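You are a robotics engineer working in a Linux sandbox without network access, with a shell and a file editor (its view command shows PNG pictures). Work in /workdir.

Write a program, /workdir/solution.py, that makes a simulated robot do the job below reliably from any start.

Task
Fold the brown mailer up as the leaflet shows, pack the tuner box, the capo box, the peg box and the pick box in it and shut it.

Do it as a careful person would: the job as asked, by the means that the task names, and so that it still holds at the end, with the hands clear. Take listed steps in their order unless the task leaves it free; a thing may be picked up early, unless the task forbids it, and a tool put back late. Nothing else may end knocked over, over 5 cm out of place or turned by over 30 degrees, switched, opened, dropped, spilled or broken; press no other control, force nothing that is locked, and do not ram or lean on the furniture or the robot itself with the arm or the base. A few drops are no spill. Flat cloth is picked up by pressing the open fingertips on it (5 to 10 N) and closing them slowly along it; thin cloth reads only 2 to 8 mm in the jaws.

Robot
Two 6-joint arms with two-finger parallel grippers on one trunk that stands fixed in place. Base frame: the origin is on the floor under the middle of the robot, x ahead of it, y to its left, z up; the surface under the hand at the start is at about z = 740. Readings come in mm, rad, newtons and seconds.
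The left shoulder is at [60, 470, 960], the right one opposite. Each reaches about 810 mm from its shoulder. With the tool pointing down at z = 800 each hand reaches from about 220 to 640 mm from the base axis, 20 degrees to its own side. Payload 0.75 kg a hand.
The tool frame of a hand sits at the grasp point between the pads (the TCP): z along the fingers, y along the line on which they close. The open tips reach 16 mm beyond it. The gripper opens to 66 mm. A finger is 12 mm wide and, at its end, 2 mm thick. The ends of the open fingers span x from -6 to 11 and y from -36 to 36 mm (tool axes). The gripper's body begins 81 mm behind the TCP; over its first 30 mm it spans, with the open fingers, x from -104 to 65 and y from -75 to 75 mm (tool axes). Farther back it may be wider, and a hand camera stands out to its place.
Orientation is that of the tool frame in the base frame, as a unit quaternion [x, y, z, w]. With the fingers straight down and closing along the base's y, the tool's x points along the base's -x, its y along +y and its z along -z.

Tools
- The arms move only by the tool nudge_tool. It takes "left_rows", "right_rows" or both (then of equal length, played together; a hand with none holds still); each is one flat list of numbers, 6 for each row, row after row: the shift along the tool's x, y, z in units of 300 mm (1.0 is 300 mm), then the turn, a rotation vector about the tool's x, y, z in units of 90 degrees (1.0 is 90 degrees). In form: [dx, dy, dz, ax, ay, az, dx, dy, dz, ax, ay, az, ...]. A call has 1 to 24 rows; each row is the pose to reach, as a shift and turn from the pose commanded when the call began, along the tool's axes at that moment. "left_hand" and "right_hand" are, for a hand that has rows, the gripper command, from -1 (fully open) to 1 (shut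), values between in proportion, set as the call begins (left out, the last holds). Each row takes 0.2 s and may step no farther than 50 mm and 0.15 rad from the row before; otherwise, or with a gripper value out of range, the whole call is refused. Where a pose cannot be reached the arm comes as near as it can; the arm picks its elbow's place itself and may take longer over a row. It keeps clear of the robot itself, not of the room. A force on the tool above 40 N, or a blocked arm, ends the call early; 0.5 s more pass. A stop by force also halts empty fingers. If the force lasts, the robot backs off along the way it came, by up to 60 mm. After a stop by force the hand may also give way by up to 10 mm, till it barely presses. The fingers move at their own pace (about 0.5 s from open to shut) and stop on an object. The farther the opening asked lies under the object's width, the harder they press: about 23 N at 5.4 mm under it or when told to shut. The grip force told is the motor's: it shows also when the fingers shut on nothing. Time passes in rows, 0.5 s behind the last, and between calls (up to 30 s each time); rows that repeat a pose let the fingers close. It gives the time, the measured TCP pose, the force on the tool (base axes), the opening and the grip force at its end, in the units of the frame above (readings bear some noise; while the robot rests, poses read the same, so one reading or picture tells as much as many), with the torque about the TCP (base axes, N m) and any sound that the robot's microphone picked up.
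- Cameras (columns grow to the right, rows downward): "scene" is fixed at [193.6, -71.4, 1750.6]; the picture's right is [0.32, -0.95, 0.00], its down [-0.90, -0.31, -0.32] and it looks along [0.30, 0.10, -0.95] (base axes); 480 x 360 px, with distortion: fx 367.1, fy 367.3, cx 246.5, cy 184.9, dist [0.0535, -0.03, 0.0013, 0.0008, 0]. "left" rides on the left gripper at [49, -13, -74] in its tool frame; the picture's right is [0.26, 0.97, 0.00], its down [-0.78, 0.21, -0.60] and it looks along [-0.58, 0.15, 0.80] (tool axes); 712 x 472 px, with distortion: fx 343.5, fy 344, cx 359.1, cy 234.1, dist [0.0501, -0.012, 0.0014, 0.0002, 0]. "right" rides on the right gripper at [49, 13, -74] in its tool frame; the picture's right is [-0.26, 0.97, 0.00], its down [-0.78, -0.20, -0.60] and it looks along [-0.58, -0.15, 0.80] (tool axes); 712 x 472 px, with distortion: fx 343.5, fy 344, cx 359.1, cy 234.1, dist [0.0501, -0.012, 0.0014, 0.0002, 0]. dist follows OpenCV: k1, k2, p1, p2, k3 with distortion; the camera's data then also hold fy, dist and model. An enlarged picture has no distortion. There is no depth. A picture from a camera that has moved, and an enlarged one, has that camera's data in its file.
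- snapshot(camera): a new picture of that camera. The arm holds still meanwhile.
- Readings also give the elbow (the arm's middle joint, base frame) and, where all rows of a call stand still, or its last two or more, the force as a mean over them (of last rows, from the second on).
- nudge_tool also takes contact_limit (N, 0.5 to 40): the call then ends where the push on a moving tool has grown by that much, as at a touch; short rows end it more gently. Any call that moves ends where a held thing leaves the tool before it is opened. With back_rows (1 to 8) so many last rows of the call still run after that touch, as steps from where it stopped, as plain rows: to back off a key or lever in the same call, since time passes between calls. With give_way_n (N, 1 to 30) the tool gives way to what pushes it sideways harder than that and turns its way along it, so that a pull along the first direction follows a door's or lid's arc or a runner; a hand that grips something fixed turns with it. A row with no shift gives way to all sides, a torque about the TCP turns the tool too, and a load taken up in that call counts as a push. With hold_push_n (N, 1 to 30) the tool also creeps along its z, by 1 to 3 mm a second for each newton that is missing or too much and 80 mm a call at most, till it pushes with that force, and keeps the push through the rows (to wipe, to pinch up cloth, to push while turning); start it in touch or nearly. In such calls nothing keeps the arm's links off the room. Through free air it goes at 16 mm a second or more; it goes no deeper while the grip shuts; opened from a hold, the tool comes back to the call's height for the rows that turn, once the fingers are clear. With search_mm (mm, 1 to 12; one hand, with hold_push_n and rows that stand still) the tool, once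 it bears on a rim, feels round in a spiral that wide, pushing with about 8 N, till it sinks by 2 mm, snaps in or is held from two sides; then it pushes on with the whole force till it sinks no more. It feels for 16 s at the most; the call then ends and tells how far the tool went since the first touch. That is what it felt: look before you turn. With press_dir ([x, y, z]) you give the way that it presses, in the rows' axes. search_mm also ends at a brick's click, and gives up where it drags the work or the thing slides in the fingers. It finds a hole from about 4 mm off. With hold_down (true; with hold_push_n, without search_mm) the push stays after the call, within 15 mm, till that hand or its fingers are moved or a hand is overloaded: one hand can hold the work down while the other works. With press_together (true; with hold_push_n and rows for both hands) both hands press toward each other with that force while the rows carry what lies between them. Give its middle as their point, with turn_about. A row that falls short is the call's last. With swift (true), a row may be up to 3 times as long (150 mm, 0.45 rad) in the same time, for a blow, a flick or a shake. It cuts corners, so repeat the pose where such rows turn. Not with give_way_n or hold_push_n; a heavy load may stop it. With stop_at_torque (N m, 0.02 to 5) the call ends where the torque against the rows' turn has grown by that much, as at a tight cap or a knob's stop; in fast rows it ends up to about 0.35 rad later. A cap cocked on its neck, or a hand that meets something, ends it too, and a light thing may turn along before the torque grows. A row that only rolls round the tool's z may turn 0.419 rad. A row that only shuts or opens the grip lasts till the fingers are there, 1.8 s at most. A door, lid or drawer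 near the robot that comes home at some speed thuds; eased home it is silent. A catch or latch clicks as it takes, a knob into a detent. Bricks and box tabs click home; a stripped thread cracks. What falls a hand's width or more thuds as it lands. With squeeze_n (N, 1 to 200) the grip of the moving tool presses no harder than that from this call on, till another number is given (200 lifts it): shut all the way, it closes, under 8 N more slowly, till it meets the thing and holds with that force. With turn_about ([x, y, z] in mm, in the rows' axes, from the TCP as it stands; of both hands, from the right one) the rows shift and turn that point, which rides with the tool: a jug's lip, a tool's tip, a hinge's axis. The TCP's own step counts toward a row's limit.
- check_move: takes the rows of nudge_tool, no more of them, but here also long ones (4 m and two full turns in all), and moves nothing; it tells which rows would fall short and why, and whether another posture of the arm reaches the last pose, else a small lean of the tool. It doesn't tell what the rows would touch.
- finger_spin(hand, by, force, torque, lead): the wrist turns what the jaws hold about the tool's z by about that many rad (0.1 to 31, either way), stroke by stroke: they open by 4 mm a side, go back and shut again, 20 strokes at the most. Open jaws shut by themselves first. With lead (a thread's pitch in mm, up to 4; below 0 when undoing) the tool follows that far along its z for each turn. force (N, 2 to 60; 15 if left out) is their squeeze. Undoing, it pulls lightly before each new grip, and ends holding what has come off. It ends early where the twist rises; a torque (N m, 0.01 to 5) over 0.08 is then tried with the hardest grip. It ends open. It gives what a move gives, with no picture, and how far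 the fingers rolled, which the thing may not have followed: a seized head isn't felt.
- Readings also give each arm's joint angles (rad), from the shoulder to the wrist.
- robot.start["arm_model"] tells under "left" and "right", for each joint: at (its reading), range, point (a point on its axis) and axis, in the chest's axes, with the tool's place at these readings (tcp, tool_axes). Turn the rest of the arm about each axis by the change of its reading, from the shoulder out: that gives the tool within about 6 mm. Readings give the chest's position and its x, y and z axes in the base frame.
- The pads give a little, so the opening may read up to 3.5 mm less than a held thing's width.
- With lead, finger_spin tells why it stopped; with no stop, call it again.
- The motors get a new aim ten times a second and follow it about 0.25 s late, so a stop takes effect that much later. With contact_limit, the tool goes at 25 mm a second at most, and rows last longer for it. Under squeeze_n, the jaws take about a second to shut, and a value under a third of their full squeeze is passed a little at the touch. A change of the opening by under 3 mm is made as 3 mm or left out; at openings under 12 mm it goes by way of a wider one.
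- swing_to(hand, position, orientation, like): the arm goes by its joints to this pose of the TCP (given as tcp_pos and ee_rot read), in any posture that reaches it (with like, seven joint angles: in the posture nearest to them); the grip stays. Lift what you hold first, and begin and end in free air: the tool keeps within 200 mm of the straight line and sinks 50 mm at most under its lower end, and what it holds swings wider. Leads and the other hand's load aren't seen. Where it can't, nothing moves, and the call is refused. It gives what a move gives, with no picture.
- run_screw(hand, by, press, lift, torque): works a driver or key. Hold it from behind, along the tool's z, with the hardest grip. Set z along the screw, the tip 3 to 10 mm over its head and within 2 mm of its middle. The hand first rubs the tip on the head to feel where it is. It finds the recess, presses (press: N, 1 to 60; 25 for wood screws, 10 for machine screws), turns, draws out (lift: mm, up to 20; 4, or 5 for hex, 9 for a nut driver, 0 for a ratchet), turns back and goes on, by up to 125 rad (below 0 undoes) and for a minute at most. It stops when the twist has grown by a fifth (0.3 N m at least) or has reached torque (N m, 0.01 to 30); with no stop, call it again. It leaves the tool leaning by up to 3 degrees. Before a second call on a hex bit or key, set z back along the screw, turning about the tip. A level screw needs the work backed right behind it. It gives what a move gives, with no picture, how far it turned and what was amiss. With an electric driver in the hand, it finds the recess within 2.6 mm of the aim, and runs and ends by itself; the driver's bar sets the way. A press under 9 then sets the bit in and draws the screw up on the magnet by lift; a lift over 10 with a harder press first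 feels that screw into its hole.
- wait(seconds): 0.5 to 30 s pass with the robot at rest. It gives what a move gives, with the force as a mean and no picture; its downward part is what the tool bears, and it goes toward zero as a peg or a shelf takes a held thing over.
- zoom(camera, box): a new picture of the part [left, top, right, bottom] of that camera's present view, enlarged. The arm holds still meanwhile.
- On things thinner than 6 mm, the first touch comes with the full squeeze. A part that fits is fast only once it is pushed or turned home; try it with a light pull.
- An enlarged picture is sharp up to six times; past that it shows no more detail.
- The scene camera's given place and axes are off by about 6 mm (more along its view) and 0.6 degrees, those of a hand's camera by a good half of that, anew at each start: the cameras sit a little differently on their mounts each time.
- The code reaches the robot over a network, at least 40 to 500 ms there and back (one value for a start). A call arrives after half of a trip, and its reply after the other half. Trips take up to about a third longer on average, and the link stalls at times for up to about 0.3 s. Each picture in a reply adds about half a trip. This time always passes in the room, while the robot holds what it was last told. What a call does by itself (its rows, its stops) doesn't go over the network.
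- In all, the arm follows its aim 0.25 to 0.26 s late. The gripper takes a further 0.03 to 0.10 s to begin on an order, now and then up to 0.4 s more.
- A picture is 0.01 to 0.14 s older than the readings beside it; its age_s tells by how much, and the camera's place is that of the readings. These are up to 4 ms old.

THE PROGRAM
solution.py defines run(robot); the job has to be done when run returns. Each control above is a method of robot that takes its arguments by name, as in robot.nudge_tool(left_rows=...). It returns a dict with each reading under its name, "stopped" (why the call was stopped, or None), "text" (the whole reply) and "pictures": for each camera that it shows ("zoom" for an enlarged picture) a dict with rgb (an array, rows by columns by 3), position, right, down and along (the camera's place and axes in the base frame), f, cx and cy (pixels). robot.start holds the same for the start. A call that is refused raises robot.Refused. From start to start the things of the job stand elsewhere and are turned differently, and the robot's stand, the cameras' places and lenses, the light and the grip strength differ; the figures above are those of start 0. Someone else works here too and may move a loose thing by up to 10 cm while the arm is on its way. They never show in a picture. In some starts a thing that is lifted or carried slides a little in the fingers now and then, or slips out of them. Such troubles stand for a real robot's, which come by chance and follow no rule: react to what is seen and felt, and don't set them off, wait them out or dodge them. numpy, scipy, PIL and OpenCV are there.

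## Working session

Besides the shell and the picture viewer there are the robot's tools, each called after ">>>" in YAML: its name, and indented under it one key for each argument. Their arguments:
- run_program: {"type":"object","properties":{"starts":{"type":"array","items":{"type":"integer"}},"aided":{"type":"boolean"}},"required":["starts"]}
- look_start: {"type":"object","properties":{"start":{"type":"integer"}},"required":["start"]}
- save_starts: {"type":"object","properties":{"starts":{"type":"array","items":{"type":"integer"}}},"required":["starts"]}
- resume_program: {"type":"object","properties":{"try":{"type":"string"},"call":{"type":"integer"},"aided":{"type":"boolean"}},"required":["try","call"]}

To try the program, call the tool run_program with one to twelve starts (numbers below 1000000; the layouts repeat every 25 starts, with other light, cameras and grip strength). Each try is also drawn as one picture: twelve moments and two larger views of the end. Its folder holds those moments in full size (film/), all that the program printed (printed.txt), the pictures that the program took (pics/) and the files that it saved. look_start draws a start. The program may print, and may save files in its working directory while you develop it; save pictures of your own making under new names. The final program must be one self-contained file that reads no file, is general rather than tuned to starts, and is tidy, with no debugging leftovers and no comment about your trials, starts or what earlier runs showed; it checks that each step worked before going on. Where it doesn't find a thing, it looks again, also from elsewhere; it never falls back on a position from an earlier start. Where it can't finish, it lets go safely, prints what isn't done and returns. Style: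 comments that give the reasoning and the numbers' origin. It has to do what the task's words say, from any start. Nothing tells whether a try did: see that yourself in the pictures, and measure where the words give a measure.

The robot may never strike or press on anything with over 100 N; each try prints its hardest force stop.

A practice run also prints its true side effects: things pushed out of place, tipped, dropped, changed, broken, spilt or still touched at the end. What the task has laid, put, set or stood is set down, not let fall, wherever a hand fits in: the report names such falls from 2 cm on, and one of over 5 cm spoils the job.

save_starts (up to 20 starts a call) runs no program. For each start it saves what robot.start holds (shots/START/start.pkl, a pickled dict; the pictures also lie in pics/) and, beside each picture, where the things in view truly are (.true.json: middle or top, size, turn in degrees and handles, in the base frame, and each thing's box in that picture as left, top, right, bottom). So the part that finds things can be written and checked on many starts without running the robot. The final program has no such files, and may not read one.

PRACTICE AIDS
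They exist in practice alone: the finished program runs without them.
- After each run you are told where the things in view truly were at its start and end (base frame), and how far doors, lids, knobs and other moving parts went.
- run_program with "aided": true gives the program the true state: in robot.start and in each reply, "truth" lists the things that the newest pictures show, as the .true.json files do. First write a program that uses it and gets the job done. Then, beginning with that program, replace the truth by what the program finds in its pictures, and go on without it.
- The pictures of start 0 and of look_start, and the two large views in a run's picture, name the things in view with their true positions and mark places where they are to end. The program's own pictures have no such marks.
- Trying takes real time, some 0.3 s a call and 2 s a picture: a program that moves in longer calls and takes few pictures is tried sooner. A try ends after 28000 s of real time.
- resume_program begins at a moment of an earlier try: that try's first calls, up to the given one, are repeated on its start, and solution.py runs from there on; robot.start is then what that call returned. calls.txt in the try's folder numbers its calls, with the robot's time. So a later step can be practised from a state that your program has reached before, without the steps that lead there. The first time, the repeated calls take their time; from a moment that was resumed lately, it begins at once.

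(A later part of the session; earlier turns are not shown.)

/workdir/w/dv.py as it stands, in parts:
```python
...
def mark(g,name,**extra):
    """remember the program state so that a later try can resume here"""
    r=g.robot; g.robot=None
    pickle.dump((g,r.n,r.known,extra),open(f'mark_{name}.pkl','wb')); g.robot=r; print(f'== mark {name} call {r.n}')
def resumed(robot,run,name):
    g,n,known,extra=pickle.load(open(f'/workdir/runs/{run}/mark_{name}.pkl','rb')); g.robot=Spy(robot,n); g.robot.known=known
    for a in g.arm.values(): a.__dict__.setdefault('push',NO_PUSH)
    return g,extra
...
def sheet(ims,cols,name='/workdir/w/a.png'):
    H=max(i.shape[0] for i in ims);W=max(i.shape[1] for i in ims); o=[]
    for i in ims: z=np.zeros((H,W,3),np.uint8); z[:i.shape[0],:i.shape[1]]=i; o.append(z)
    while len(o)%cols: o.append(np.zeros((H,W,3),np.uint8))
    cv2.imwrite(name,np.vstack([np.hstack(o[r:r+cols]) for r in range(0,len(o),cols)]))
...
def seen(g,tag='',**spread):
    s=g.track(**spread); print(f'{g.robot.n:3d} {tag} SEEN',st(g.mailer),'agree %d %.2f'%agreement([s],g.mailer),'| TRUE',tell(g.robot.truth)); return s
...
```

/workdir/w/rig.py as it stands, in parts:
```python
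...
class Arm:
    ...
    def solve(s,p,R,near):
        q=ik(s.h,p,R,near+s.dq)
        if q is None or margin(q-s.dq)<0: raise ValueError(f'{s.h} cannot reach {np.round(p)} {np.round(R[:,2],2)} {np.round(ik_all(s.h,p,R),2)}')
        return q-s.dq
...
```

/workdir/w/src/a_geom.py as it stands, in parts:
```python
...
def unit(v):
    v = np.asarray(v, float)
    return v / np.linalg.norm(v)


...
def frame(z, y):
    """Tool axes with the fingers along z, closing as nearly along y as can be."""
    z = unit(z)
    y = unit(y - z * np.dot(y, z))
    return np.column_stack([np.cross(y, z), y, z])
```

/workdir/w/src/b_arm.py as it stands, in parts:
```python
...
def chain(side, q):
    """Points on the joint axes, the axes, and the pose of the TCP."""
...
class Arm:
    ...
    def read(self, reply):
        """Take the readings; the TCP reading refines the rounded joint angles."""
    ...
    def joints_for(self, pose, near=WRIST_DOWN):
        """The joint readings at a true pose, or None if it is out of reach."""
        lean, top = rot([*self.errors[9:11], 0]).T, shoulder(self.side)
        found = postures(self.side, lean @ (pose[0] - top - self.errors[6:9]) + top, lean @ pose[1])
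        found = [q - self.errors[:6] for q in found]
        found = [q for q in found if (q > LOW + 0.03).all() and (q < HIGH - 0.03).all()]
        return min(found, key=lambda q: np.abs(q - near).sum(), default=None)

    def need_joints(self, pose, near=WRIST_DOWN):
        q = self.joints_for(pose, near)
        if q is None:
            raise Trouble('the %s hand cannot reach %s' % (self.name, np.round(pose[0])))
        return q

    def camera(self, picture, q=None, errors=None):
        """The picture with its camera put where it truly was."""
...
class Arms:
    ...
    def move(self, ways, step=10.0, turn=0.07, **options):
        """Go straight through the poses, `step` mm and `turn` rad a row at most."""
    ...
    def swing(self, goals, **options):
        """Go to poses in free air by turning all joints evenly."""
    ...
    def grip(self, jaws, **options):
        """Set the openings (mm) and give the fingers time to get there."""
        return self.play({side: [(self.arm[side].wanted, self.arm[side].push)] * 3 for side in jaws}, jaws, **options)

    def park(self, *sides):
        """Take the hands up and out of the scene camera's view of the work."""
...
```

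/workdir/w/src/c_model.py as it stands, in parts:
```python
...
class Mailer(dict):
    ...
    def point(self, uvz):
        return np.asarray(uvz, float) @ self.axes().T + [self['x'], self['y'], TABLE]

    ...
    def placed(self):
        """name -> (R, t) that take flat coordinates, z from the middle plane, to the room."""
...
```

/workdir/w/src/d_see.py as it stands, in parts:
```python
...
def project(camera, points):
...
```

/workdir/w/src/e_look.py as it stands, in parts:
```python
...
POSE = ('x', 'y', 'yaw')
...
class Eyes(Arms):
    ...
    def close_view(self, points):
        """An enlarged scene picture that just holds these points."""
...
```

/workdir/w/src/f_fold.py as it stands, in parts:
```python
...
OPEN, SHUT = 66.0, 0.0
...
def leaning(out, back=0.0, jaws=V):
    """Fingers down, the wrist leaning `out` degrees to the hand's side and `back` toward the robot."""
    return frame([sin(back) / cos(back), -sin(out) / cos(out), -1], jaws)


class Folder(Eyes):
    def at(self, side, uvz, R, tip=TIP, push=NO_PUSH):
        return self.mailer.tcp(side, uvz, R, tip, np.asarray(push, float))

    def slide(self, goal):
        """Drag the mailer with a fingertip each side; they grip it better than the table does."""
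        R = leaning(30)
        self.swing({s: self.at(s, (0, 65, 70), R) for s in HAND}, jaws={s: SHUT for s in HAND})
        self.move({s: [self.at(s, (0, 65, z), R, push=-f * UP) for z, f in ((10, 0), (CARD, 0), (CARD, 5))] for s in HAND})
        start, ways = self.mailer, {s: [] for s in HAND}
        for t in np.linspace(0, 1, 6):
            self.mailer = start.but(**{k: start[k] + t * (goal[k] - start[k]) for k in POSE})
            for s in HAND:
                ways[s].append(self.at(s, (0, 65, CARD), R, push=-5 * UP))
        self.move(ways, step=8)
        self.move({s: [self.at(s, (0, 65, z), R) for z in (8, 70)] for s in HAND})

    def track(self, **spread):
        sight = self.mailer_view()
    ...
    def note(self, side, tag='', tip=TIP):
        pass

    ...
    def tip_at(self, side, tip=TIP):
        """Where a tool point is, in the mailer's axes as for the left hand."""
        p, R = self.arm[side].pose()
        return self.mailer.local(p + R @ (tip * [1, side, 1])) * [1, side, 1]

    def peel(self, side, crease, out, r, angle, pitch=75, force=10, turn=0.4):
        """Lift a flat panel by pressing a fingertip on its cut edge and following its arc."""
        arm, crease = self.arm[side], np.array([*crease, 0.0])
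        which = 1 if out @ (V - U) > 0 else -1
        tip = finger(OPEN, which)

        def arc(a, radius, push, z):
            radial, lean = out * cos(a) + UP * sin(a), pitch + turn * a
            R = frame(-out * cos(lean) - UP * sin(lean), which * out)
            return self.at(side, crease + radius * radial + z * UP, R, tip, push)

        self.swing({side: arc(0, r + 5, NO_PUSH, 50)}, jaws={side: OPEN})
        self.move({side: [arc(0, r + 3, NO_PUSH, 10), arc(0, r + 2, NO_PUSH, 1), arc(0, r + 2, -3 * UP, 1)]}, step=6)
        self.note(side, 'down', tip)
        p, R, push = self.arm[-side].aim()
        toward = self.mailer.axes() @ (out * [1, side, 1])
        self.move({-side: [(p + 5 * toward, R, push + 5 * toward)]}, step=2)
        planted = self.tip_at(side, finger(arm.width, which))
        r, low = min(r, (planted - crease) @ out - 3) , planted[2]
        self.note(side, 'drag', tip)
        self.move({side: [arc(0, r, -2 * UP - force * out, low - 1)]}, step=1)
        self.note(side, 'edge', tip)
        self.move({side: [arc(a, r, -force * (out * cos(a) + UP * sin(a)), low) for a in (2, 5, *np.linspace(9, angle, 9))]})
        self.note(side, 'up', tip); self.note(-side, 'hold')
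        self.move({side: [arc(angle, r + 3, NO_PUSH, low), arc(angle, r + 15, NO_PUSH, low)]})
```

>>> resume_program:
  try: "runs/016_start18"
  call: 53
  aided: true

```text
start 18: the program ran to its end; ended at 140 s after 10 calls; force stops 1, the hardest at 40 N; side effects: starter box is still touched; picture: runs/027_start18/film.png
truly, at the start (base frame, mm): brown mailer middle [335.0, 63.0, 741.0], turned -85.0 degrees; tuner box middle [410.0, 318.0, 750.0], turned -73.0 degrees; brown mailer inside top [339.0, 63.0, 743.0], turned -85.0 degrees; capo box middle [515.0, 324.0, 749.0], turned -103.0 degrees; peg box middle [667.0, -271.0, 750.0], turned -94.0 degrees; pick box middle [432.0, -187.0, 749.0], turned -87.0 degrees; brown mailer left lid wing middle [491.0, 181.0, 741.0], turned to 0.0 degrees (shut 90.0, open 0.0); brown mailer left back ear middle [406.0, 185.0, 741.0], turned to 0.0 degrees (shut 90.0, open 0.0); brown mailer right wall top middle [349.0, -90.0, 741.0], turned to 0.0 degrees (shut 90.0, open 0.0); brown mailer right inner wall middle [352.0, -121.0, 741.0], turned to 0.0 degrees (shut 90.0, open 0.0); brown mailer right outer wall middle [346.0, -59.0, 741.0], turned to -0.0 degrees (shut 90.0, open 0.0); brown mailer left inner wall middle [317.0, 247.0, 741.0], turned to 0.0 degrees (shut 90.0, open 0.0); brown mailer right front ear middle [263.0, -59.0, 741.0], turned to -0.0 degrees (shut 90.0, open 0.0); brown mailer left wall top middle [320.0, 216.0, 741.0], turned to 0.0 degrees (shut 90.0, open 0.0); brown mailer right back ear middle [428.0, -43.0, 741.0], turned to 0.0 degrees (shut 90.0, open 0.0); brown mailer left outer wall middle [323.0, 184.0, 741.0], turned to -0.0 degrees (shut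 90.0, open 0.0)
truly, at the end (base frame, mm): brown mailer middle [356.0, 5.0, 741.0], turned -89.0 degrees; tuner box middle [410.0, 318.0, 750.0], turned -73.0 degrees; brown mailer inside top [360.0, 5.0, 743.0], turned -89.0 degrees; capo box middle [515.0, 324.0, 749.0], turned -103.0 degrees; peg box middle [667.0, -271.0, 750.0], turned -94.0 degrees; pick box middle [432.0, -187.0, 749.0], turned -87.0 degrees; brown mailer right outer wall middle [358.0, -117.0, 742.0], turned to 0.7 degrees (shut 90.0, open 0.0); brown mailer left outer wall middle [354.0, 127.0, 742.0], turned to 0.5 degrees (shut 90.0, open 0.0); brown mailer right wall top middle [359.0, -149.0, 742.0], turned to -0.1 degrees (shut 90.0, open 0.0); brown mailer left wall top middle [354.0, 158.0, 742.0], turned to -0.1 degrees (shut 90.0, open 0.0); brown mailer right back ear middle [441.0, -108.0, 742.0], turned to 0.4 degrees (shut 90.0, open 0.0); brown mailer left back ear middle [437.0, 120.0, 742.0], turned to 0.6 degrees (shut 90.0, open 0.0); brown mailer left front ear middle [272.0, 117.0, 742.0], turned to 0.6 degrees (shut 90.0, open 0.0); brown mailer right front ear middle [275.0, -111.0, 742.0], turned to 0.4 degrees (shut 90.0, open 0.0); brown mailer back wall middle [440.0, 6.0, 742.0], turned to 0.0 degrees (shut 90.0, open 0.0); brown mailer right inner wall middle [359.0, -181.0, 743.0], turned to -0.0 degrees (shut 90.0, open 0.0)
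truly, parts that move: brown mailer left lid wing turns from 90 (shut) to 0 (open) degrees: 0 at the start, 0 to 0 on the way, 0 at the end; brown mailer left back ear turns from 90 (shut) to 0 (open) degrees: 0 at the start, 0 to 0.6 on the way, 0.6 at the end; brown mailer right wall top turns from 90 (shut) to 0 (open) degrees: 0 at the start, -0.1 to 0 on the way, -0.1 at the end; brown mailer right inner wall turns from 90 (shut) to 0 (open) degrees: 0 at the start, 0 to 0 on the way, -0 at the end; brown mailer right outer wall turns from 90 (shut) to 0 (open) degrees: -0 at the start, -0 to 0.7 on the way, 0.7 at the end; brown mailer left inner wall turns from 90 (shut) to 0 (open) degrees: 0 at the start, 0 to 0 on the way, -0 at the end; brown mailer right front ear turns from 90 (shut) to 0 (open) degrees: -0 at the start, -0 to 0.4 on the way, 0.4 at the end; brown mailer left wall top turns from 90 (shut) to 0 (open) degrees: 0 at the start, -0.1 to 0 on the way, -0.1 at the end
 57  l tip [-0.7 65.4  4.2] lag [ 0.7 -0.4 -1.2] F [-2.  1.  8.] w 0.0  @346,4,1
 57  r tip [ -0.5 -67.3   2.3] lag [0.5 2.3 0.7] F [-1. -1.  9.] w 0.0  @346,4,1
 58 3 l tip [-0.6 65.5  3.9] lag [ 3.6 -0.5 -0.9] F [-3.  4. 12.] w 0.0  @346,4,1
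 58 3 r tip [ -0.3 -67.3   2.3] lag [3.3 2.3 0.7] F [-4. -5. 11.] w 0.0  @346,4,1
 59 6 l tip [-0.5 65.4  3.9] lag [ 6.5 -0.4 -0.9] F [-7.  8. 15.] w 0.0  @346,4,1
 59 6 r tip [  0.3 -66.6   2.7] lag [5.7 1.6 0.3] F [-4. -4.  9.] w 0.0  @346,4,1
 60 9 l tip [ 0.7 65.3  4. ] lag [ 8.3 -0.3 -1. ] F [-9.  8. 14.] w 0.0  @348,4,1
 60 9 r tip [  2.1 -66.    2.6] lag [6.9 1.  0.4] F [-7. -6. 12.] w 0.0  @348,4,1
  !! call 61 STOP stopped in row 3 (left hand): the force on the tool passed its limit at 40 N (the readings are from after the stop); the commanded pose is now the measured one
 61 12 l tip [ 1.8 63.3  4.9] lag [ 0. -0.  0.] F [-0.  1.  4.] w 0.0  @348,4,1
 61 12 r tip [  2.4 -65.8   2.8] lag [-0. -0.  0.] F [0. 0. 1.] w 0.0  @348,4,1
 62 16 l tip [ 5.  64.3  3.8] lag [11.   0.7 -0.8] F [-9.  7. 16.] w 0.0  @352,5,1
 62 16 r tip [  7.1 -64.7   2.3] lag [ 8.9 -0.3  0.7] F [-7. -6. 15.] w 0.0  @352,5,1
 63 20 l tip [ 9.  63.8  4.2] lag [11.   1.2 -1.2] F [-1. -0.  6.] w 0.0  @356,5,1
 63 20 r tip [ 11.1 -64.6   2.4] lag [ 8.9 -0.4  0.6] F [-5. -2.  5.] w 0.0  @356,5,1
```

```bash
cd /workdir; cat > w/t1.py <<'E'
import sys; sys.path.insert(0,'/workdir/w')
from dv import *
g=pickle.load(open('/workdir/runs/016_start18/mark_flat.pkl','rb'))[0]
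def C(side,pose,tip=TIP):
    q=g.arm[side].need_joints(pose); points,axes,tcp,tool=chain(side,q)
    J=np.cross(axes,tcp+tool@(tip*[1,side,1])-points).T
    return J@np.diag(1/STIFFNESS)@J.T
np.set_printoptions(precision=2)
c=C(LEFT,g.at(LEFT,(16,65,3),leaning(30))); print(c)
for lag in ([3.6,-.5,-.9],[6.5,-.4,-.9],[8.3,-.3,-1],[11,.7,-.8]): print(np.array([0,0,-5])+np.linalg.solve(c,lag))
E
python w/t1.py
```

```text
[[ 4.1   1.31  0.8 ]
 [ 1.31  2.46 -1.07]
 [ 0.8  -1.07  1.78]]
[ 2.53 -3.06 -8.47]
[ 3.94 -4.39 -9.9 ]
[  4.85  -5.26 -10.89]
[  5.62  -5.39 -11.2 ]
```

```bash
cd /workdir
python - <<'E'
p='w/src/f_fold.py'; s=open(p).read()
i=s.index('    def peel(')
s=s[:i]+'''    def peel(self, side, crease, out, r, angle, inset=4.0, squeeze=9, press=8, roll=1):
        """Lift a flat panel with one hand: one fingertip pins the card behind the crease, the other
        is squeezed against the panel's cut edge, and the hand tilts about the crease."""
        crease = np.array([*crease, HINGE_Z])
        pinned = crease - inset * out + HINGE_Z * UP

        def pinch(a, reach, force, up=0.0):
            edge = crease + reach * (out * cos(a) + UP * sin(a)) + 2.5 * (out * sin(a) - UP * cos(a))
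            jaws = unit(edge - pinned)
            R = frame(jaws * jaws[2] - UP, roll * jaws)
            return self.at(side, (pinned + edge) / 2 + up * UP, R, push=-force * UP)

        self.swing({side: pinch(0, r + 3, 0, 50)}, jaws={side: inset + r + 3})
        self.move({side: [pinch(0, r + 3, 0, 10), pinch(0, r + 3, 0), pinch(0, r + 3, press)]}, step=6)
        self.note(side, 'down')
        self.grip({side: SHUT}, squeeze_n=squeeze)
        self.grip({side: SHUT})
        self.note(side, 'pinched')
        for a in (5, 12, 25, 40, angle):
            self.move({side: [pinch(a, r, press)]}, turn=0.04)
            self.note(side, 'up%d' % a)
        self.grip({side: OPEN}, squeeze_n=200)
        self.note(side, 'open')
        p, R, _ = self.arm[side].aim()
        self.move({side: [(p, R), (p + 10 * UP, R), (p + 50 * UP - 20 * R[:, 2], R)]})
'''
s=s.replace("""        start, ways = self.mailer, {s: [] for s in HAND}
        for t in np.linspace(0, 1, 6):
            self.mailer = start.but(**{k: start[k] + t * (goal[k] - start[k]) for k in POSE})
            for s in HAND:
                ways[s].append(self.at(s, (0, 65, CARD), R, push=-5 * UP))
""","""        start, ways = self.mailer, {s: [] for s in HAND}
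        for t in np.linspace(0, 1, 6):
            self.mailer = start.but(**{k: start[k] + t * (goal[k] - start[k]) for k in POSE})
            for s in HAND:
                ways[s].append(self.at(s, (0, 65, CARD), R, push=-4 * UP))
        for s, way in ways.items():
            drag = 0.5 * 4 * unit(way[-1].p - way[0].p)
            ways[s] = [Pose(p, R, push + drag) for p, R, push in way]
""").replace("((10, 0), (CARD, 0), (CARD, 5))","((10, 0), (CARD, 0), (CARD, 4))")
open(p,'w').write(s)
E
cat > solution.py <<'E'
import sys
sys.path.insert(0,'/workdir/w')
from dv import *
def run(robot):
    g,_=resumed(robot,'016_start18','flat')
    g.peel(LEFT,(-WALL_U,45),-U,56.5,52)
    g.park(); g.mailer['front']=25; seen(g,front=20)
    mark(g,'front')
    for s in HAND:
        g.peel(s,(0,INNER_V),V,EDGE_V-INNER_V,52,inset=2.5)
        g.park(); g.mailer['inner'+TAG[s]]=20; seen(g,**{'inner'+TAG[s]:20})
    mark(g,'inner')
E
```

```text
(no output)
```

>>> resume_program:
  try: "runs/016_start18"
  call: 53
  aided: true

```text
start 18: the program ran to its end; ended at 239 s after 39 calls; force stops 0; side effects: none; picture: runs/028_start18/film.png
truly, at the start (base frame, mm): brown mailer middle [335.0, 63.0, 741.0], turned -85.0 degrees; tuner box middle [410.0, 318.0, 750.0], turned -73.0 degrees; brown mailer inside top [339.0, 63.0, 743.0], turned -85.0 degrees; capo box middle [515.0, 324.0, 749.0], turned -103.0 degrees; peg box middle [667.0, -271.0, 750.0], turned -94.0 degrees; pick box middle [432.0, -187.0, 749.0], turned -87.0 degrees; brown mailer left lid wing middle [491.0, 181.0, 741.0], turned to 0.0 degrees (shut 90.0, open 0.0); brown mailer left back ear middle [406.0, 185.0, 741.0], turned to 0.0 degrees (shut 90.0, open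 0.0); brown mailer right wall top middle [349.0, -90.0, 741.0], turned to 0.0 degrees (shut 90.0, open 0.0); brown mailer right inner wall middle [352.0, -121.0, 741.0], turned to 0.0 degrees (shut 90.0, open 0.0); brown mailer right outer wall middle [346.0, -59.0, 741.0], turned to -0.0 degrees (shut 90.0, open 0.0); brown mailer left inner wall middle [317.0, 247.0, 741.0], turned to 0.0 degrees (shut 90.0, open 0.0); brown mailer right front ear middle [263.0, -59.0, 741.0], turned to -0.0 degrees (shut 90.0, open 0.0); brown mailer left wall top middle [320.0, 216.0, 741.0], turned to 0.0 degrees (shut 90.0, open 0.0); brown mailer right back ear middle [428.0, -43.0, 741.0], turned to 0.0 degrees (shut 90.0, open 0.0); brown mailer left outer wall middle [323.0, 184.0, 741.0], turned to -0.0 degrees (shut 90.0, open 0.0)
truly, at the end (base frame, mm): brown mailer middle [347.0, 7.0, 742.0], turned -89.0 degrees; tuner box middle [410.0, 318.0, 750.0], turned -73.0 degrees; brown mailer inside top [351.0, 7.0, 743.0], turned -89.0 degrees; capo box middle [515.0, 324.0, 749.0], turned -103.0 degrees; peg box middle [667.0, -271.0, 750.0], turned -94.0 degrees; pick box middle [432.0, -187.0, 749.0], turned -87.0 degrees; brown mailer left inner wall middle [343.0, 191.0, 751.0], turned to 19.6 degrees (shut 90.0, open 0.0); brown mailer right inner wall middle [351.0, -176.0, 751.0], turned to 19.7 degrees (shut 90.0, open 0.0); brown mailer left wall top middle [344.0, 161.0, 742.0], turned to -0.3 degrees (shut 90.0, open 0.0); brown mailer right wall top middle [351.0, -147.0, 742.0], turned to -0.0 degrees (shut 90.0, open 0.0); brown mailer left front ear middle [264.0, 120.0, 751.0], turned to 0.0 degrees (shut 90.0, open 0.0); brown mailer left outer wall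 middle [345.0, 129.0, 742.0], turned to 0.2 degrees (shut 90.0, open 0.0); brown mailer right front ear middle [269.0, -109.0, 750.0], turned to -0.2 degrees (shut 90.0, open 0.0); brown mailer right outer wall middle [350.0, -115.0, 742.0], turned to 0.1 degrees (shut 90.0, open 0.0); brown mailer left back ear middle [428.0, 123.0, 742.0], turned to 0.4 degrees (shut 90.0, open 0.0); brown mailer right back ear middle [433.0, -105.0, 742.0], turned to 0.1 degrees (shut 90.0, open 0.0)
truly, parts that move: brown mailer left lid wing turns from 90 (shut) to 0 (open) degrees: 0 at the start, 0 to 0.1 on the way, 0.1 at the end; brown mailer left back ear turns from 90 (shut) to 0 (open) degrees: 0 at the start, 0 to 0.4 on the way, 0.4 at the end; brown mailer right wall top turns from 90 (shut) to 0 (open) degrees: 0 at the start, -7 to 1 on the way, -0 at the end; brown mailer right inner wall turns from 90 (shut) to 0 (open) degrees: 0 at the start, 0 to 48.3 on the way, 19.7 at the end; brown mailer right outer wall turns from 90 (shut) to 0 (open) degrees: -0 at the start, -3.3 to 0.9 on the way, 0.1 at the end; brown mailer left inner wall turns from 90 (shut) to 0 (open) degrees: 0 at the start, 0 to 48.3 on the way, 19.6 at the end; brown mailer right front ear turns from 90 (shut) to 0 (open) degrees: -0 at the start, -0.2 to -0 on the way, -0.2 at the end; brown mailer left wall top turns from 90 (shut) to 0 (open) degrees: 0 at the start, -6.7 to 0.8 on the way, -0.3 at the end
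  0.8 -0.9] F [-7.  8. 13.] w 49.1 front=10 @344,3,1
 60 up25 l tip [-86.7  43.8  14.2] lag [ 7.1  1.2 -1.2] F [-5.  3. 15.] w 49.1 front=22 @345,3,1
 61 up40 l tip [-82.7  43.7  21. ] lag [ 6.8  1.3 -1.5] F [-1. -4. 16.] w 49.1 front=35 @345,3,1
 62 up52 l tip [-78.3  43.6  25.6] lag [ 6.5  1.4 -1.8] F [-10.   7.  17.] w 49.1 front=46 @345,3,1
 63 open l tip [-79.8  43.2  27.6] lag [ 7.9  1.8 -3.8] F [-1.  1.  4.] w 64.7 front=20 @345,3,1
 66  SEEN x=350.8 y=5.7 yaw=1.4 front=19 agree 332 0.97 | TRUE  @348,3,1
== mark front call 66
 68 down l tip [ -1.8 186.3   3.2] lag [ 1.8 -1.9 -2.2] F [-6.  5. 17.] w 60.1 front=20 @348,3,1
 70 pinched l tip [ -0.8 190.5   2.7] lag [ 0.8 -6.1 -1.7] F [-6.  7. 16.] w 48.0 front=20 @348,6,1
 71 up5 l tip [  0.6 188.4   4.6] lag [-0.6 -5.5 -1.2] F [-3.  5. 18.] w 47.6 front=20 innerL=5 @347,4,0
 72 up12 l tip [  1.2 187.2   8. ] lag [-1.2 -4.6 -1.3] F [-0.  3. 16.] w 47.6 front=20 innerL=11 @347,4,0
 73 up25 l tip [  1.1 185.3  14.5] lag [-1.1 -4.4 -1.9] F [-5. 10. 15.] w 47.6 front=20 innerL=22 @347,4,0
 74 up40 l tip [  1.1 181.2  21.2] lag [-1.1 -3.8 -2.5] F [-6. 12. 17.] w 47.6 front=20 innerL=37 @347,3,0
 75 up52 l tip [  1.2 177.   25.5] lag [-1.2 -3.6 -2.7] F [-5.  9. 18.] w 47.6 front=20 innerL=48 @347,3,0
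 76 open l tip [  1.2 177.2  26.6] lag [-1.2 -3.7 -3.7] F [-3.  8. 19.] w 61.6 front=20 innerL=20 topL=-2 @348,2,0
 79  SEEN x=351.4 y=10.4 yaw=-1.7 front=19 innerL=20 agree 332 0.98 | TRUE innerL=20 @348,7,-2
 81 down r tip [  -2.9 -186.4    1.3] lag [ 2.9  2.  -0.3] F [-5. -5. 11.] w 59.7 front=20 @348,7,-2
 83 pinched r tip [  -1.7 -189.2    1. ] lag [1.7 4.8 0. ] F [-4. -5. 16.] w 47.6 front=20 @348,6,-2
 84 up5 r tip [  -0.5 -187.8    3.2] lag [0.5 4.9 0.1] F [-3. -5. 12.] w 47.6 front=20 innerR=5 @347,7,-1
 85 up12 r tip [   0.7 -185.5    6.3] lag [-0.7  2.9  0.3] F [-0. -2. 14.] w 47.2 front=20 innerR=11 @348,9,-1
 86 up25 r tip [   0.7 -183.3   13.1] lag [-0.7  2.5 -0.5] F [-2. -6. 13.] w 47.2 front=20 innerR=22 topR=1 @348,9,-1
 87 up40 r tip [   0.4 -179.5   19.4] lag [-0.4  2.2 -0.7] F [ 1. -2. 15.] w 47.2 front=20 innerR=36 topR=1 @348,9,-1
 88 up52 r tip [   0.4 -174.9   24.3] lag [-0.4  1.4 -1.4] F [ 3.  1. 17.] w 47.2 front=20 innerR=48 @348,9,-1
 89 open r tip [   0.6 -175.8   25.1] lag [-0.6  2.3 -2.2] F [ 3.  2. 18.] w 62.0 front=20 innerR=20 topR=-2 @348,10,-1
 92  SEEN x=350.8 y=10.3 yaw=1.7 front=19 innerL=20 innerR=21 agree 332 0.97 | TRUE innerL=20 innerR=20 @347,7,1
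== mark inner call 92
```

```bash
cd /workdir
cat > w/col.py <<'E'
"""dev only: clearances between hands, card, table and deck"""
from dv import *
from scipy.spatial import ConvexHull
import itertools
def box(x,y,z): return np.array(list(itertools.product(x,y,z)),float)
def hand_parts(w,side=1):
    P={}
    for s,n in ((1,'f+'),(-1,'f-')):
        pts=[]
        for back,yi,yo,x0,x1 in ((0,0,2.5,-4,9),(55,4.8,28,-22,27),(72,6.3,32,-28,32),(90,8,34,-28,32)):
            pts+=[(x,s*(w/2+y),16-back) for x in (x0,x1) for y in (yi,yo)]
        P[n]=np.array(pts)
    P['bar']=box((-24,24),(-77,77),(-106,-76))
    P['cam']=box((20,66),(-13*side-16,-13*side+16),(-100,-66))
    P['dummy']=np.vstack([box((-104,-55),(-24,24),(-150,-95)),box((-25,),(-24,24),(-160,-120))])
    P['motor']=box((-32,32),(-38,38),(-225,-106))
    return P
def dense(v,step=5):
    h=ConvexHull(v); out=[]
    for a,b,c in v[h.simplices]:
        n=int(max(np.linalg.norm(a-b),np.linalg.norm(a-c),np.linalg.norm(b-c))/step)+1
        i,j=np.mgrid[:n+1,:n+1].reshape(2,-1); k=i+j<=n
        out.append(a+np.outer(i[k]/n,b-a)+np.outer(j[k]/n,c-a))
    return np.unique(np.round(np.vstack(out),1),axis=0)
_c={}
def parts(w,side):
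    key=(round(w),side)
    if key not in _c: _c[key]={n:(v,np.unique(np.round(ConvexHull(v).equations,5),axis=0),dense(v,7)) for n,v in hand_parts(key[0],side).items()}
    return _c[key]
def panel_points():
    out={}
    for n,(_,_,_,o) in PANELS.items():
        o=np.array(o,np.float32); lo,hi=o.min(0),o.max(0)
        G=[p for p in np.mgrid[lo[0]:hi[0]:4.,lo[1]:hi[1]:4.].reshape(2,-1).T if cv2.pointPolygonTest(o,tuple(map(float,p)),False)>0]
        for a,b in zip(o,np.roll(o,-1,0)): G+=list(np.linspace(a,b,int(np.linalg.norm(a-b)/2)+2))
        G=np.array(G); out[n]=np.c_[G,np.zeros(len(G))]
    return out
PP=panel_points()
def sdf(eq,pts): return (pts@eq[:,:3].T+eq[:,3]).max(1)
def clear(m,poses,widths,g=None,limit=12,tipfree=0):
    """list of (gap, hand part, thing) under limit"""
    out=[]; pl=m.placed() if m is not None else {}
    for side,pose in poses.items():
        p,R=pose[:2]; t=TAG[side]
        for n,(v,eq,d) in parts(widths[side],side).items():
            W=d@R.T+p; far=d[:,2]<16-tipfree
            for pn,(Rp,tp) in pl.items():
                loc=(PP[pn]@Rp.T+tp-p)@R
                if tipfree and n[0]=='f': loc=loc[loc[:,2]<16-tipfree]
                if len(loc): out.append((sdf(eq,loc).min()-1.5,t+n,pn))
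            out.append((W[far,2].min()-TABLE,t+n,'table'))
            out.append((np.maximum(W[:,0]-176,W[:,2]-834).min(),t+n,'deck'))
            if side==LEFT and RIGHT in poses:
                p2,R2=poses[RIGHT][:2]
                for n2,(v2,eq2,d2) in parts(widths[RIGHT],RIGHT).items(): out.append((sdf(eq2,(W-p2)@R2).min(),t+n,'R'+n2))
        if g is not None:
            q=g.arm[side].joints_for(pose)
            if q is None: out.append((-99,t,'REACH'))
            elif abs(q[4])<0.3: out.append((0,t,'wrist-singular'))
            elif q[2]<0.45: out.append((0,t,'stretched'))
    return sorted(o for o in out if o[0]<limit)
def fmt(c,n=7): return ' '.join(f'{a}/{b}:{d:.0f}' for d,a,b in c[:n])
def faces(m,poses,widths):
    F=[]
    for pn,(R,t) in m.placed().items():
        o=np.array(PANELS[pn][3]); F.append((np.c_[o,np.zeros(len(o))]@R.T+t,(90,140,190)))
    for side,pose in poses.items():
        p,R=pose[:2]
        for n,(v,eq,d) in parts(widths[side],side).items():
            W=v@R.T+p
            for s in ConvexHull(v).simplices: F.append((W[s],(200,120,90) if side==LEFT else (110,190,110)))
    F.append((np.array([[176,-300,834],[176,300,834],[120,300,834],[120,-300,834.]]),(120,120,120)))
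    return F
def render(m,poses,widths,az=-60,el=30,scale=.9,size=(420,340),tag=''):
    d=-np.array([cos(el)*cos(az),cos(el)*sin(az),sin(el)]); r=unit(np.cross(d,UP)); dn=np.cross(d,r); c=m.point([20,0,70])
    W,H=size; im=np.full((H,W,3),235,np.uint8); zb=np.full((H,W),1e9); yy,xx=np.mgrid[:H,:W]
    for P,col in faces(m,poses,widths):
        q=np.c_[(P-c)@r*scale+W/2,(P-c)@dn*scale+H/2,(P-c)@d]
        n=np.sum(np.cross(q,np.roll(q,-1,0)),0)
        if abs(n[2])<1e-3: continue
        k=np.zeros((H,W),np.uint8); cv2.fillPoly(k,[np.round(q[:,:2]*8).astype(np.int32)],1,8,3)
        e=np.zeros((H,W),np.uint8)
        if len(P)>3: cv2.polylines(e,[np.round(q[:,:2]*8).astype(np.int32)],True,1,1,8,3)
        z=np.clip(q[0,2]-(n[0]*(xx-q[0,0])+n[1]*(yy-q[0,1]))/n[2],q[:,2].min(),q[:,2].max()); k=((k|e)>0)&(z<zb)
        N=unit(np.sum(np.cross(P,np.roll(P,-1,0)),0)); sh=.55+.45*abs(N@unit([.3,.5,.8]))
        im[k]=np.array(col)*sh; im[k&(e>0)]=30; zb[k]=z[k]
    cv2.putText(im,tag,(3,14),0,.5,(0,0,255),1); return im
def wire(im,camera,pose,w,side,scale=1):
    p,R=pose[:2]
    for n,(v,eq,d) in parts(w,side).items():
        px=(project(camera,v@R.T+p)*scale).astype(np.int32); cv2.polylines(im,[cv2.convexHull(px)],True,(0,255,0),1)
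    return im
E
cat > solution.py <<'E'
import sys
sys.path.insert(0,'/workdir/w')
from col import *
def run(robot):
    g,_=resumed(robot,'028_start18','front')
    ims=[]
    for R in (leaning(80,0,UP),leaning(80,0,U),leaning(80,0,-U),leaning(5,0,-U)):
        g.swing({LEFT:g.at(LEFT,(30,0,120),R)},jaws={LEFT:40})
        p,Rr=g.arm[LEFT].pose()
        s=g.close_view([p+Rr@[x,y,z] for x in(-110,70) for y in (-80,80) for z in(20,-230)])
        im=(255*(s.camera['rgb'][:,:,::-1]/255.)**.6).astype(np.uint8).copy()
        ims.append(wire(im,s.camera,(p,Rr),g.arm[LEFT].width,LEFT))
    sheet(ims,2); print(ims[0].shape)
E
```

```text
(no output)
```

>>> resume_program:
  try: "runs/028_start18"
  call: 66
  aided: true

```text
start 18: the program ran to its end; ended at 185 s after 9 calls; force stops 1, the hardest at 40 N; side effects: none; picture: runs/029_start18/film.png
truly, at the start (base frame, mm): brown mailer middle [335.0, 63.0, 741.0], turned -85.0 degrees; tuner box middle [410.0, 318.0, 750.0], turned -73.0 degrees; brown mailer inside top [339.0, 63.0, 743.0], turned -85.0 degrees; capo box middle [515.0, 324.0, 749.0], turned -103.0 degrees; peg box middle [667.0, -271.0, 750.0], turned -94.0 degrees; pick box middle [432.0, -187.0, 749.0], turned -87.0 degrees; brown mailer left lid wing middle [491.0, 181.0, 741.0], turned to 0.0 degrees (shut 90.0, open 0.0); brown mailer left back ear middle [406.0, 185.0, 741.0], turned to 0.0 degrees (shut 90.0, open 0.0); brown mailer right wall top middle [349.0, -90.0, 741.0], turned to 0.0 degrees (shut 90.0, open 0.0); brown mailer right inner wall middle [352.0, -121.0, 741.0], turned to 0.0 degrees (shut 90.0, open 0.0); brown mailer right outer wall middle [346.0, -59.0, 741.0], turned to -0.0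 degrees (shut 90.0, open 0.0); brown mailer left inner wall middle [317.0, 247.0, 741.0], turned to 0.0 degrees (shut 90.0, open 0.0); brown mailer right front ear middle [263.0, -59.0, 741.0], turned to -0.0 degrees (shut 90.0, open 0.0); brown mailer left wall top middle [320.0, 216.0, 741.0], turned to 0.0 degrees (shut 90.0, open 0.0); brown mailer right back ear middle [428.0, -43.0, 741.0], turned to 0.0 degrees (shut 90.0, open 0.0); brown mailer left outer wall middle [323.0, 184.0, 741.0], turned to -0.0 degrees (shut 90.0, open 0.0)
truly, at the end (base frame, mm): brown mailer middle [353.0, 4.0, 741.0], turned -90.0 degrees; tuner box middle [410.0, 318.0, 750.0], turned -73.0 degrees; brown mailer inside top [357.0, 4.0, 743.0], turned -90.0 degrees; capo box middle [515.0, 324.0, 749.0], turned -103.0 degrees; peg box middle [667.0, -271.0, 750.0], turned -94.0 degrees; pick box middle [432.0, -187.0, 749.0], turned -87.0 degrees; brown mailer back wall middle [437.0, 5.0, 742.0], turned to 0.0 degrees (shut 90.0, open 0.0); brown mailer front wall middle [271.0, 4.0, 751.0], turned to 20.1 degrees (shut 90.0, open 0.0); brown mailer left outer wall middle [352.0, 126.0, 742.0], turned to 0.4 degrees (shut 90.0, open 0.0); brown mailer left back ear middle [435.0, 119.0, 742.0], turned to 0.4 degrees (shut 90.0, open 0.0); brown mailer right outer wall middle [353.0, -118.0, 742.0], turned to 0.3 degrees (shut 90.0, open 0.0); brown mailer right back ear middle [436.0, -110.0, 742.0], turned to 0.3 degrees (shut 90.0, open 0.0); brown mailer lid middle [519.0, 5.0, 742.0], turned to -0.0 degrees (shut 90.0, open 0.0); brown mailer left front ear middle [271.0, 118.0, 751.0], turned to 0.2 degrees (shut 90.0, open 0.0); brown mailer left wall top middle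 [352.0, 158.0, 742.0], turned to -0.0 degrees (shut 90.0, open 0.0); brown mailer right front ear middle [272.0, -111.0, 751.0], turned to -0.0 degrees (shut 90.0, open 0.0)
truly, parts that move: brown mailer left lid wing turns from 90 (shut) to 0 (open) degrees: 0 at the start, 0 to 0.1 on the way, 0.1 at the end; brown mailer left back ear turns from 90 (shut) to 0 (open) degrees: 0 at the start, 0 to 0.4 on the way, 0.4 at the end; brown mailer right wall top turns from 90 (shut) to 0 (open) degrees: 0 at the start, -0.1 to 0 on the way, -0.1 at the end; brown mailer right inner wall turns from 90 (shut) to 0 (open) degrees: 0 at the start, 0 to 0 on the way, -0 at the end; brown mailer right outer wall turns from 90 (shut) to 0 (open) degrees: -0 at the start, -0 to 0.4 on the way, 0.3 at the end; brown mailer left inner wall turns from 90 (shut) to 0 (open) degrees: 0 at the start, 0 to 0 on the way, -0 at the end; brown mailer right front ear turns from 90 (shut) to 0 (open) degrees: -0 at the start, -0 to -0 on the way, -0 at the end; brown mailer left wall top turns from 90 (shut) to 0 (open) degrees: 0 at the start, 0 to 0 on the way, -0 at the end
  !! call 70 STOP stopped in row 16 (left hand): the force on the tool passed its limit at 40 N (the readings are from after the stop); the commanded pose is now the measured one
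(358, 480, 3)
```

View /workdir/w/a.png

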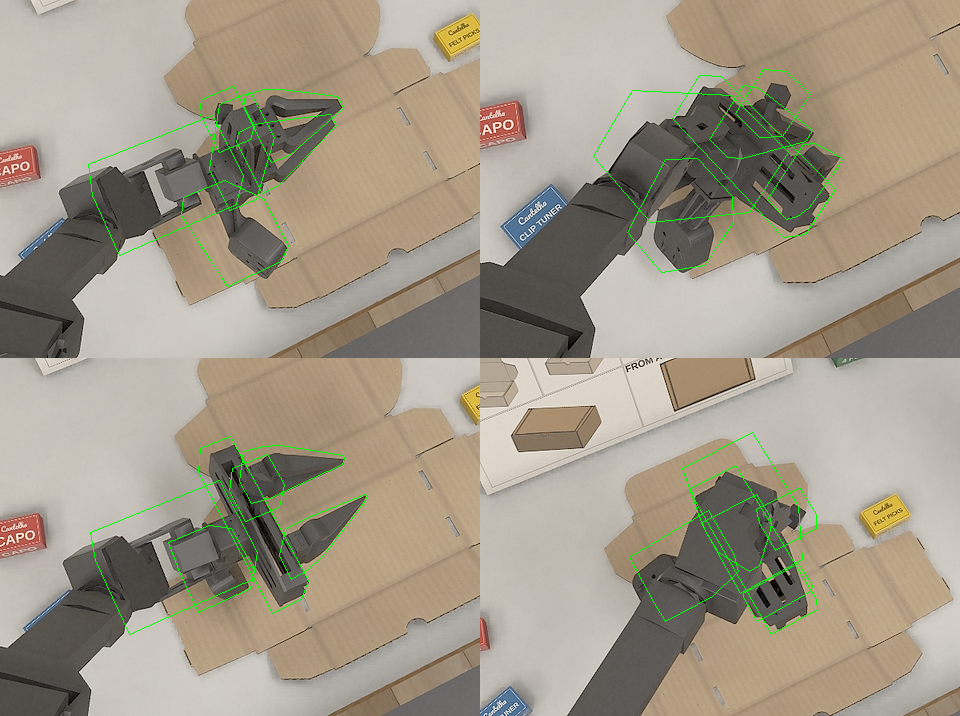

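```bash
cd /workdir; python - <<'E'
p='w/src/f_fold.py'; s=open(p).read()
i=s.index('    def peel(')
s=s[:i]+'''    def pinch_pose(self, side, pinned, out, tilt, width, force=0, roll=1):
        """The inner fingertip at `pinned`, the outer one `width` farther out and `tilt` degrees up."""
        jaws = out * cos(tilt) + UP * sin(tilt)
        R = frame(out * sin(tilt) - UP * cos(tilt), roll * jaws)
        return self.at(side, pinned + jaws * width / 2, R, push=-force * UP)

    def peel(self, side, crease, out, r, start=0, inset=4.0, squeeze=7, press=9, roll=1, tilt=52):
        """Lift a panel with one hand: one fingertip pins the card behind the crease, the other
        is squeezed against the panel's cut edge, and the hand tilts about the crease."""
        arm, pinned = self.arm[side], np.array([*crease, CARD]) - inset * out
        width, first = inset + r * cos(start) + (3 if start < 5 else 6), -4 if start < 5 else 0
        self.swing({side: self.pinch_pose(side, pinned + 60 * UP, out, first, width, 0, roll)}, jaws={side: width})
        self.move({side: [self.pinch_pose(side, pinned + z * UP, out, first, width, f, roll)
                          for z, f in ((9, 0), (0, 0), (0, press))]}, step=6)
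        self.note(side, 'down')
        self.grip({side: SHUT}, squeeze_n=squeeze)
        self.grip({side: SHUT})
        self.note(side, 'pinched')
        width = arm.width + 4
        pinned = pinned + out * ((self.tip_at(side) - pinned) @ out - width / 2)
        self.move({side: [self.pinch_pose(side, pinned, out, t, width, press, roll)
                          for t in np.linspace(first, tilt, 8)]}, turn=0.05)
        self.note(side, 'up')
        return pinned, width

    def let_go(self, side, width=OPEN):
        self.grip({side: width}, squeeze_n=200)
        self.note(side, 'open')
        p, R, _ = self.arm[side].aim()
        self.move({side: [(p, R), (p + 10 * UP, R), (p + 50 * UP - 20 * R[:, 2], R)]})
'''
open(p,'w').write(s)
E
cat > solution.py <<'E'
import sys
sys.path.insert(0,'/workdir/w')
from col import *
def run(robot):
    g,_=resumed(robot,'028_start18','front')
    s=LEFT
    for k in range(2):
        g.peel(s,(-WALL_U,30),-U,56.5,start=g.mailer['front'],inset=3,squeeze=9,press=10,tilt=54)
        g.let_go(s); g.park(); g.mailer['front']+=10; seen(g,front=20)
        mark(g,'front%d'%k)
    a=g.mailer['front']
    pinned=np.array([-WALL_U+4,30,CARD]); w=4+56.5*cos(a)+6
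    g.swing({s:g.pinch_pose(s,pinned+70*UP,-U,-2,w)},jaws={s:w})
    g.move({s:[g.pinch_pose(s,pinned+z*UP,-U,-2,w,f) for z,f in ((9,0),(0,0),(0,12))]},step=6); g.note(s,'down')
    for w in (35,25,15,0):
        g.move({s:[g.pinch_pose(s,pinned,-U,-2,w+4,12)]},jaws={s:w},step=3); g.note(s,'w%d'%w)
    g.let_go(s,30); g.park(); seen(g,front=20)
E
```

```text
(no output)
```

>>> resume_program:
  try: "runs/028_start18"
  call: 66
  aided: true

```text
start 18: the program crashed; ended at 174 s after 4 calls; force stops 0; side effects: starter box is still touched; starter box front is still touched; picture: runs/030_start18/film.png
truly, at the start (base frame, mm): brown mailer middle [335.0, 63.0, 741.0], turned -85.0 degrees; tuner box middle [410.0, 318.0, 750.0], turned -73.0 degrees; brown mailer inside top [339.0, 63.0, 743.0], turned -85.0 degrees; capo box middle [515.0, 324.0, 749.0], turned -103.0 degrees; peg box middle [667.0, -271.0, 750.0], turned -94.0 degrees; pick box middle [432.0, -187.0, 749.0], turned -87.0 degrees; brown mailer left lid wing middle [491.0, 181.0, 741.0], turned to 0.0 degrees (shut 90.0, open 0.0); brown mailer left back ear middle [406.0, 185.0, 741.0], turned to 0.0 degrees (shut 90.0, open 0.0); brown mailer right wall top middle [349.0, -90.0, 741.0], turned to 0.0 degrees (shut 90.0, open 0.0); brown mailer right inner wall middle [352.0, -121.0, 741.0], turned to 0.0 degrees (shut 90.0, open 0.0); brown mailer right outer wall middle [346.0, -59.0, 741.0], turned to -0.0 degrees (shut 90.0, open 0.0); brown mailer left inner wall middle [317.0, 247.0, 741.0], turned to 0.0 degrees (shut 90.0, open 0.0); brown mailer right front ear middle [263.0, -59.0, 741.0], turned to -0.0 degrees (shut 90.0, open 0.0); brown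 mailer left wall top middle [320.0, 216.0, 741.0], turned to 0.0 degrees (shut 90.0, open 0.0); brown mailer right back ear middle [428.0, -43.0, 741.0], turned to 0.0 degrees (shut 90.0, open 0.0); brown mailer left outer wall middle [323.0, 184.0, 741.0], turned to -0.0 degrees (shut 90.0, open 0.0)
truly, at the end (base frame, mm): brown mailer middle [346.0, 3.0, 742.0], turned -89.0 degrees; tuner box middle [410.0, 318.0, 750.0], turned -73.0 degrees; brown mailer inside top [350.0, 3.0, 743.0], turned -89.0 degrees; capo box middle [515.0, 324.0, 749.0], turned -103.0 degrees; peg box middle [667.0, -271.0, 750.0], turned -94.0 degrees; pick box middle [432.0, -187.0, 749.0], turned -87.0 degrees; brown mailer front wall middle [265.0, 2.0, 751.0], turned to 20.3 degrees (shut 90.0, open 0.0); brown mailer left front ear middle [264.0, 116.0, 751.0], turned to 0.2 degrees (shut 90.0, open 0.0); brown mailer left outer wall middle [345.0, 125.0, 742.0], turned to 0.1 degrees (shut 90.0, open 0.0); brown mailer left wall top middle [344.0, 157.0, 742.0], turned to -0.0 degrees (shut 90.0, open 0.0); brown mailer right front ear middle [267.0, -112.0, 751.0], turned to 0.0 degrees (shut 90.0, open 0.0); brown mailer back wall middle [431.0, 4.0, 742.0], turned to -0.0 degrees (shut 90.0, open 0.0); brown mailer left inner wall middle [344.0, 188.0, 742.0], turned to -0.0 degrees (shut 90.0, open 0.0); brown mailer right outer wall middle [348.0, -119.0, 742.0], turned to 0.1 degrees (shut 90.0, open 0.0); brown mailer left back ear middle [427.0, 119.0, 742.0], turned to 0.3 degrees (shut 90.0, open 0.0); brown mailer right wall top middle [349.0, -151.0, 742.0], turned to -0.1 degrees (shut 90.0, open 0.0)
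truly, parts that move: brown mailer left lid wing turns from 90 (shut) to 0 (open) degrees: 0 at the start, 0 to 0 on the way, 0 at the end; brown mailer left back ear turns from 90 (shut) to 0 (open) degrees: 0 at the start, 0 to 0.3 on the way, 0.3 at the end; brown mailer right wall top turns from 90 (shut) to 0 (open) degrees: 0 at the start, -0.1 to 0 on the way, -0.1 at the end; brown mailer right inner wall turns from 90 (shut) to 0 (open) degrees: 0 at the start, 0 to 0 on the way, -0 at the end; brown mailer right outer wall turns from 90 (shut) to 0 (open) degrees: -0 at the start, -0 to 0.1 on the way, 0.1 at the end; brown mailer left inner wall turns from 90 (shut) to 0 (open) degrees: 0 at the start, 0 to 0 on the way, -0 at the end; brown mailer right front ear turns from 90 (shut) to 0 (open) degrees: -0 at the start, -0 to -0 on the way, 0 at the end; brown mailer left wall top turns from 90 (shut) to 0 (open) degrees: 0 at the start, 0 to 0 on the way, -0 at the end
 68 down l tip [-85.2  30.1   3.3] lag [ 1.5 -0.1 -0.3] F [-2. -1. 11.] w 62.8 front=20 @348,3,1
 70 pinched l tip [-82.4  30.5   3.3] lag [-1.4 -0.5 -0.3] F [ 1. -2. 12.] w 51.1 front=20 @346,3,1
Traceback (most recent call last):
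  File "solution.py", line 8, in run
    g.peel(s,(-WALL_U,30),-U,56.5,start=g.mailer['front'],inset=3,squeeze=9,press=10,tilt=54)
    ~~~~~~^^^^^^^^^^^^^^^^^^^^^^^^^^^^^^^^^^^^^^^^^^^^^^^^^^^^^^^^^^^^^^^^^^^^^^^^^^^^^^^^^^^
  File "/workdir/w/src/f_fold.py", line 85, in peel
    self.move({side: [self.pinch_pose(side, pinned, out, t, width, press, roll)
    ~~~~~~~~~^^^^^^^^^^^^^^^^^^^^^^^^^^^^^^^^^^^^^^^^^^^^^^^^^^^^^^^^^^^^^^^^^^
  File "/workdir/w/src/b_arm.py", line 192, in move
    path.append((self.arm[side].need_joints(pose, path[-1][0]), push + t * (end.push - push)))
                 ~~~~~~~~~~~~~~~~~~~~~~~~~~^^^^^^^^^^^^^^^^^^^
  File "/workdir/w/src/b_arm.py", line 127, in need_joints
    raise Trouble('the %s hand cannot reach %s' % (self.name, np.round(pose[0])))
a_geom.Trouble: the left hand cannot reach [292.  37. 775.]
```

```bash
cd /workdir; sed -i 's/(-WALL_U,30)/(-WALL_U,60)/; s/-WALL_U+4,30/-WALL_U+4,60/' solution.py
```

```text
(no output)
```

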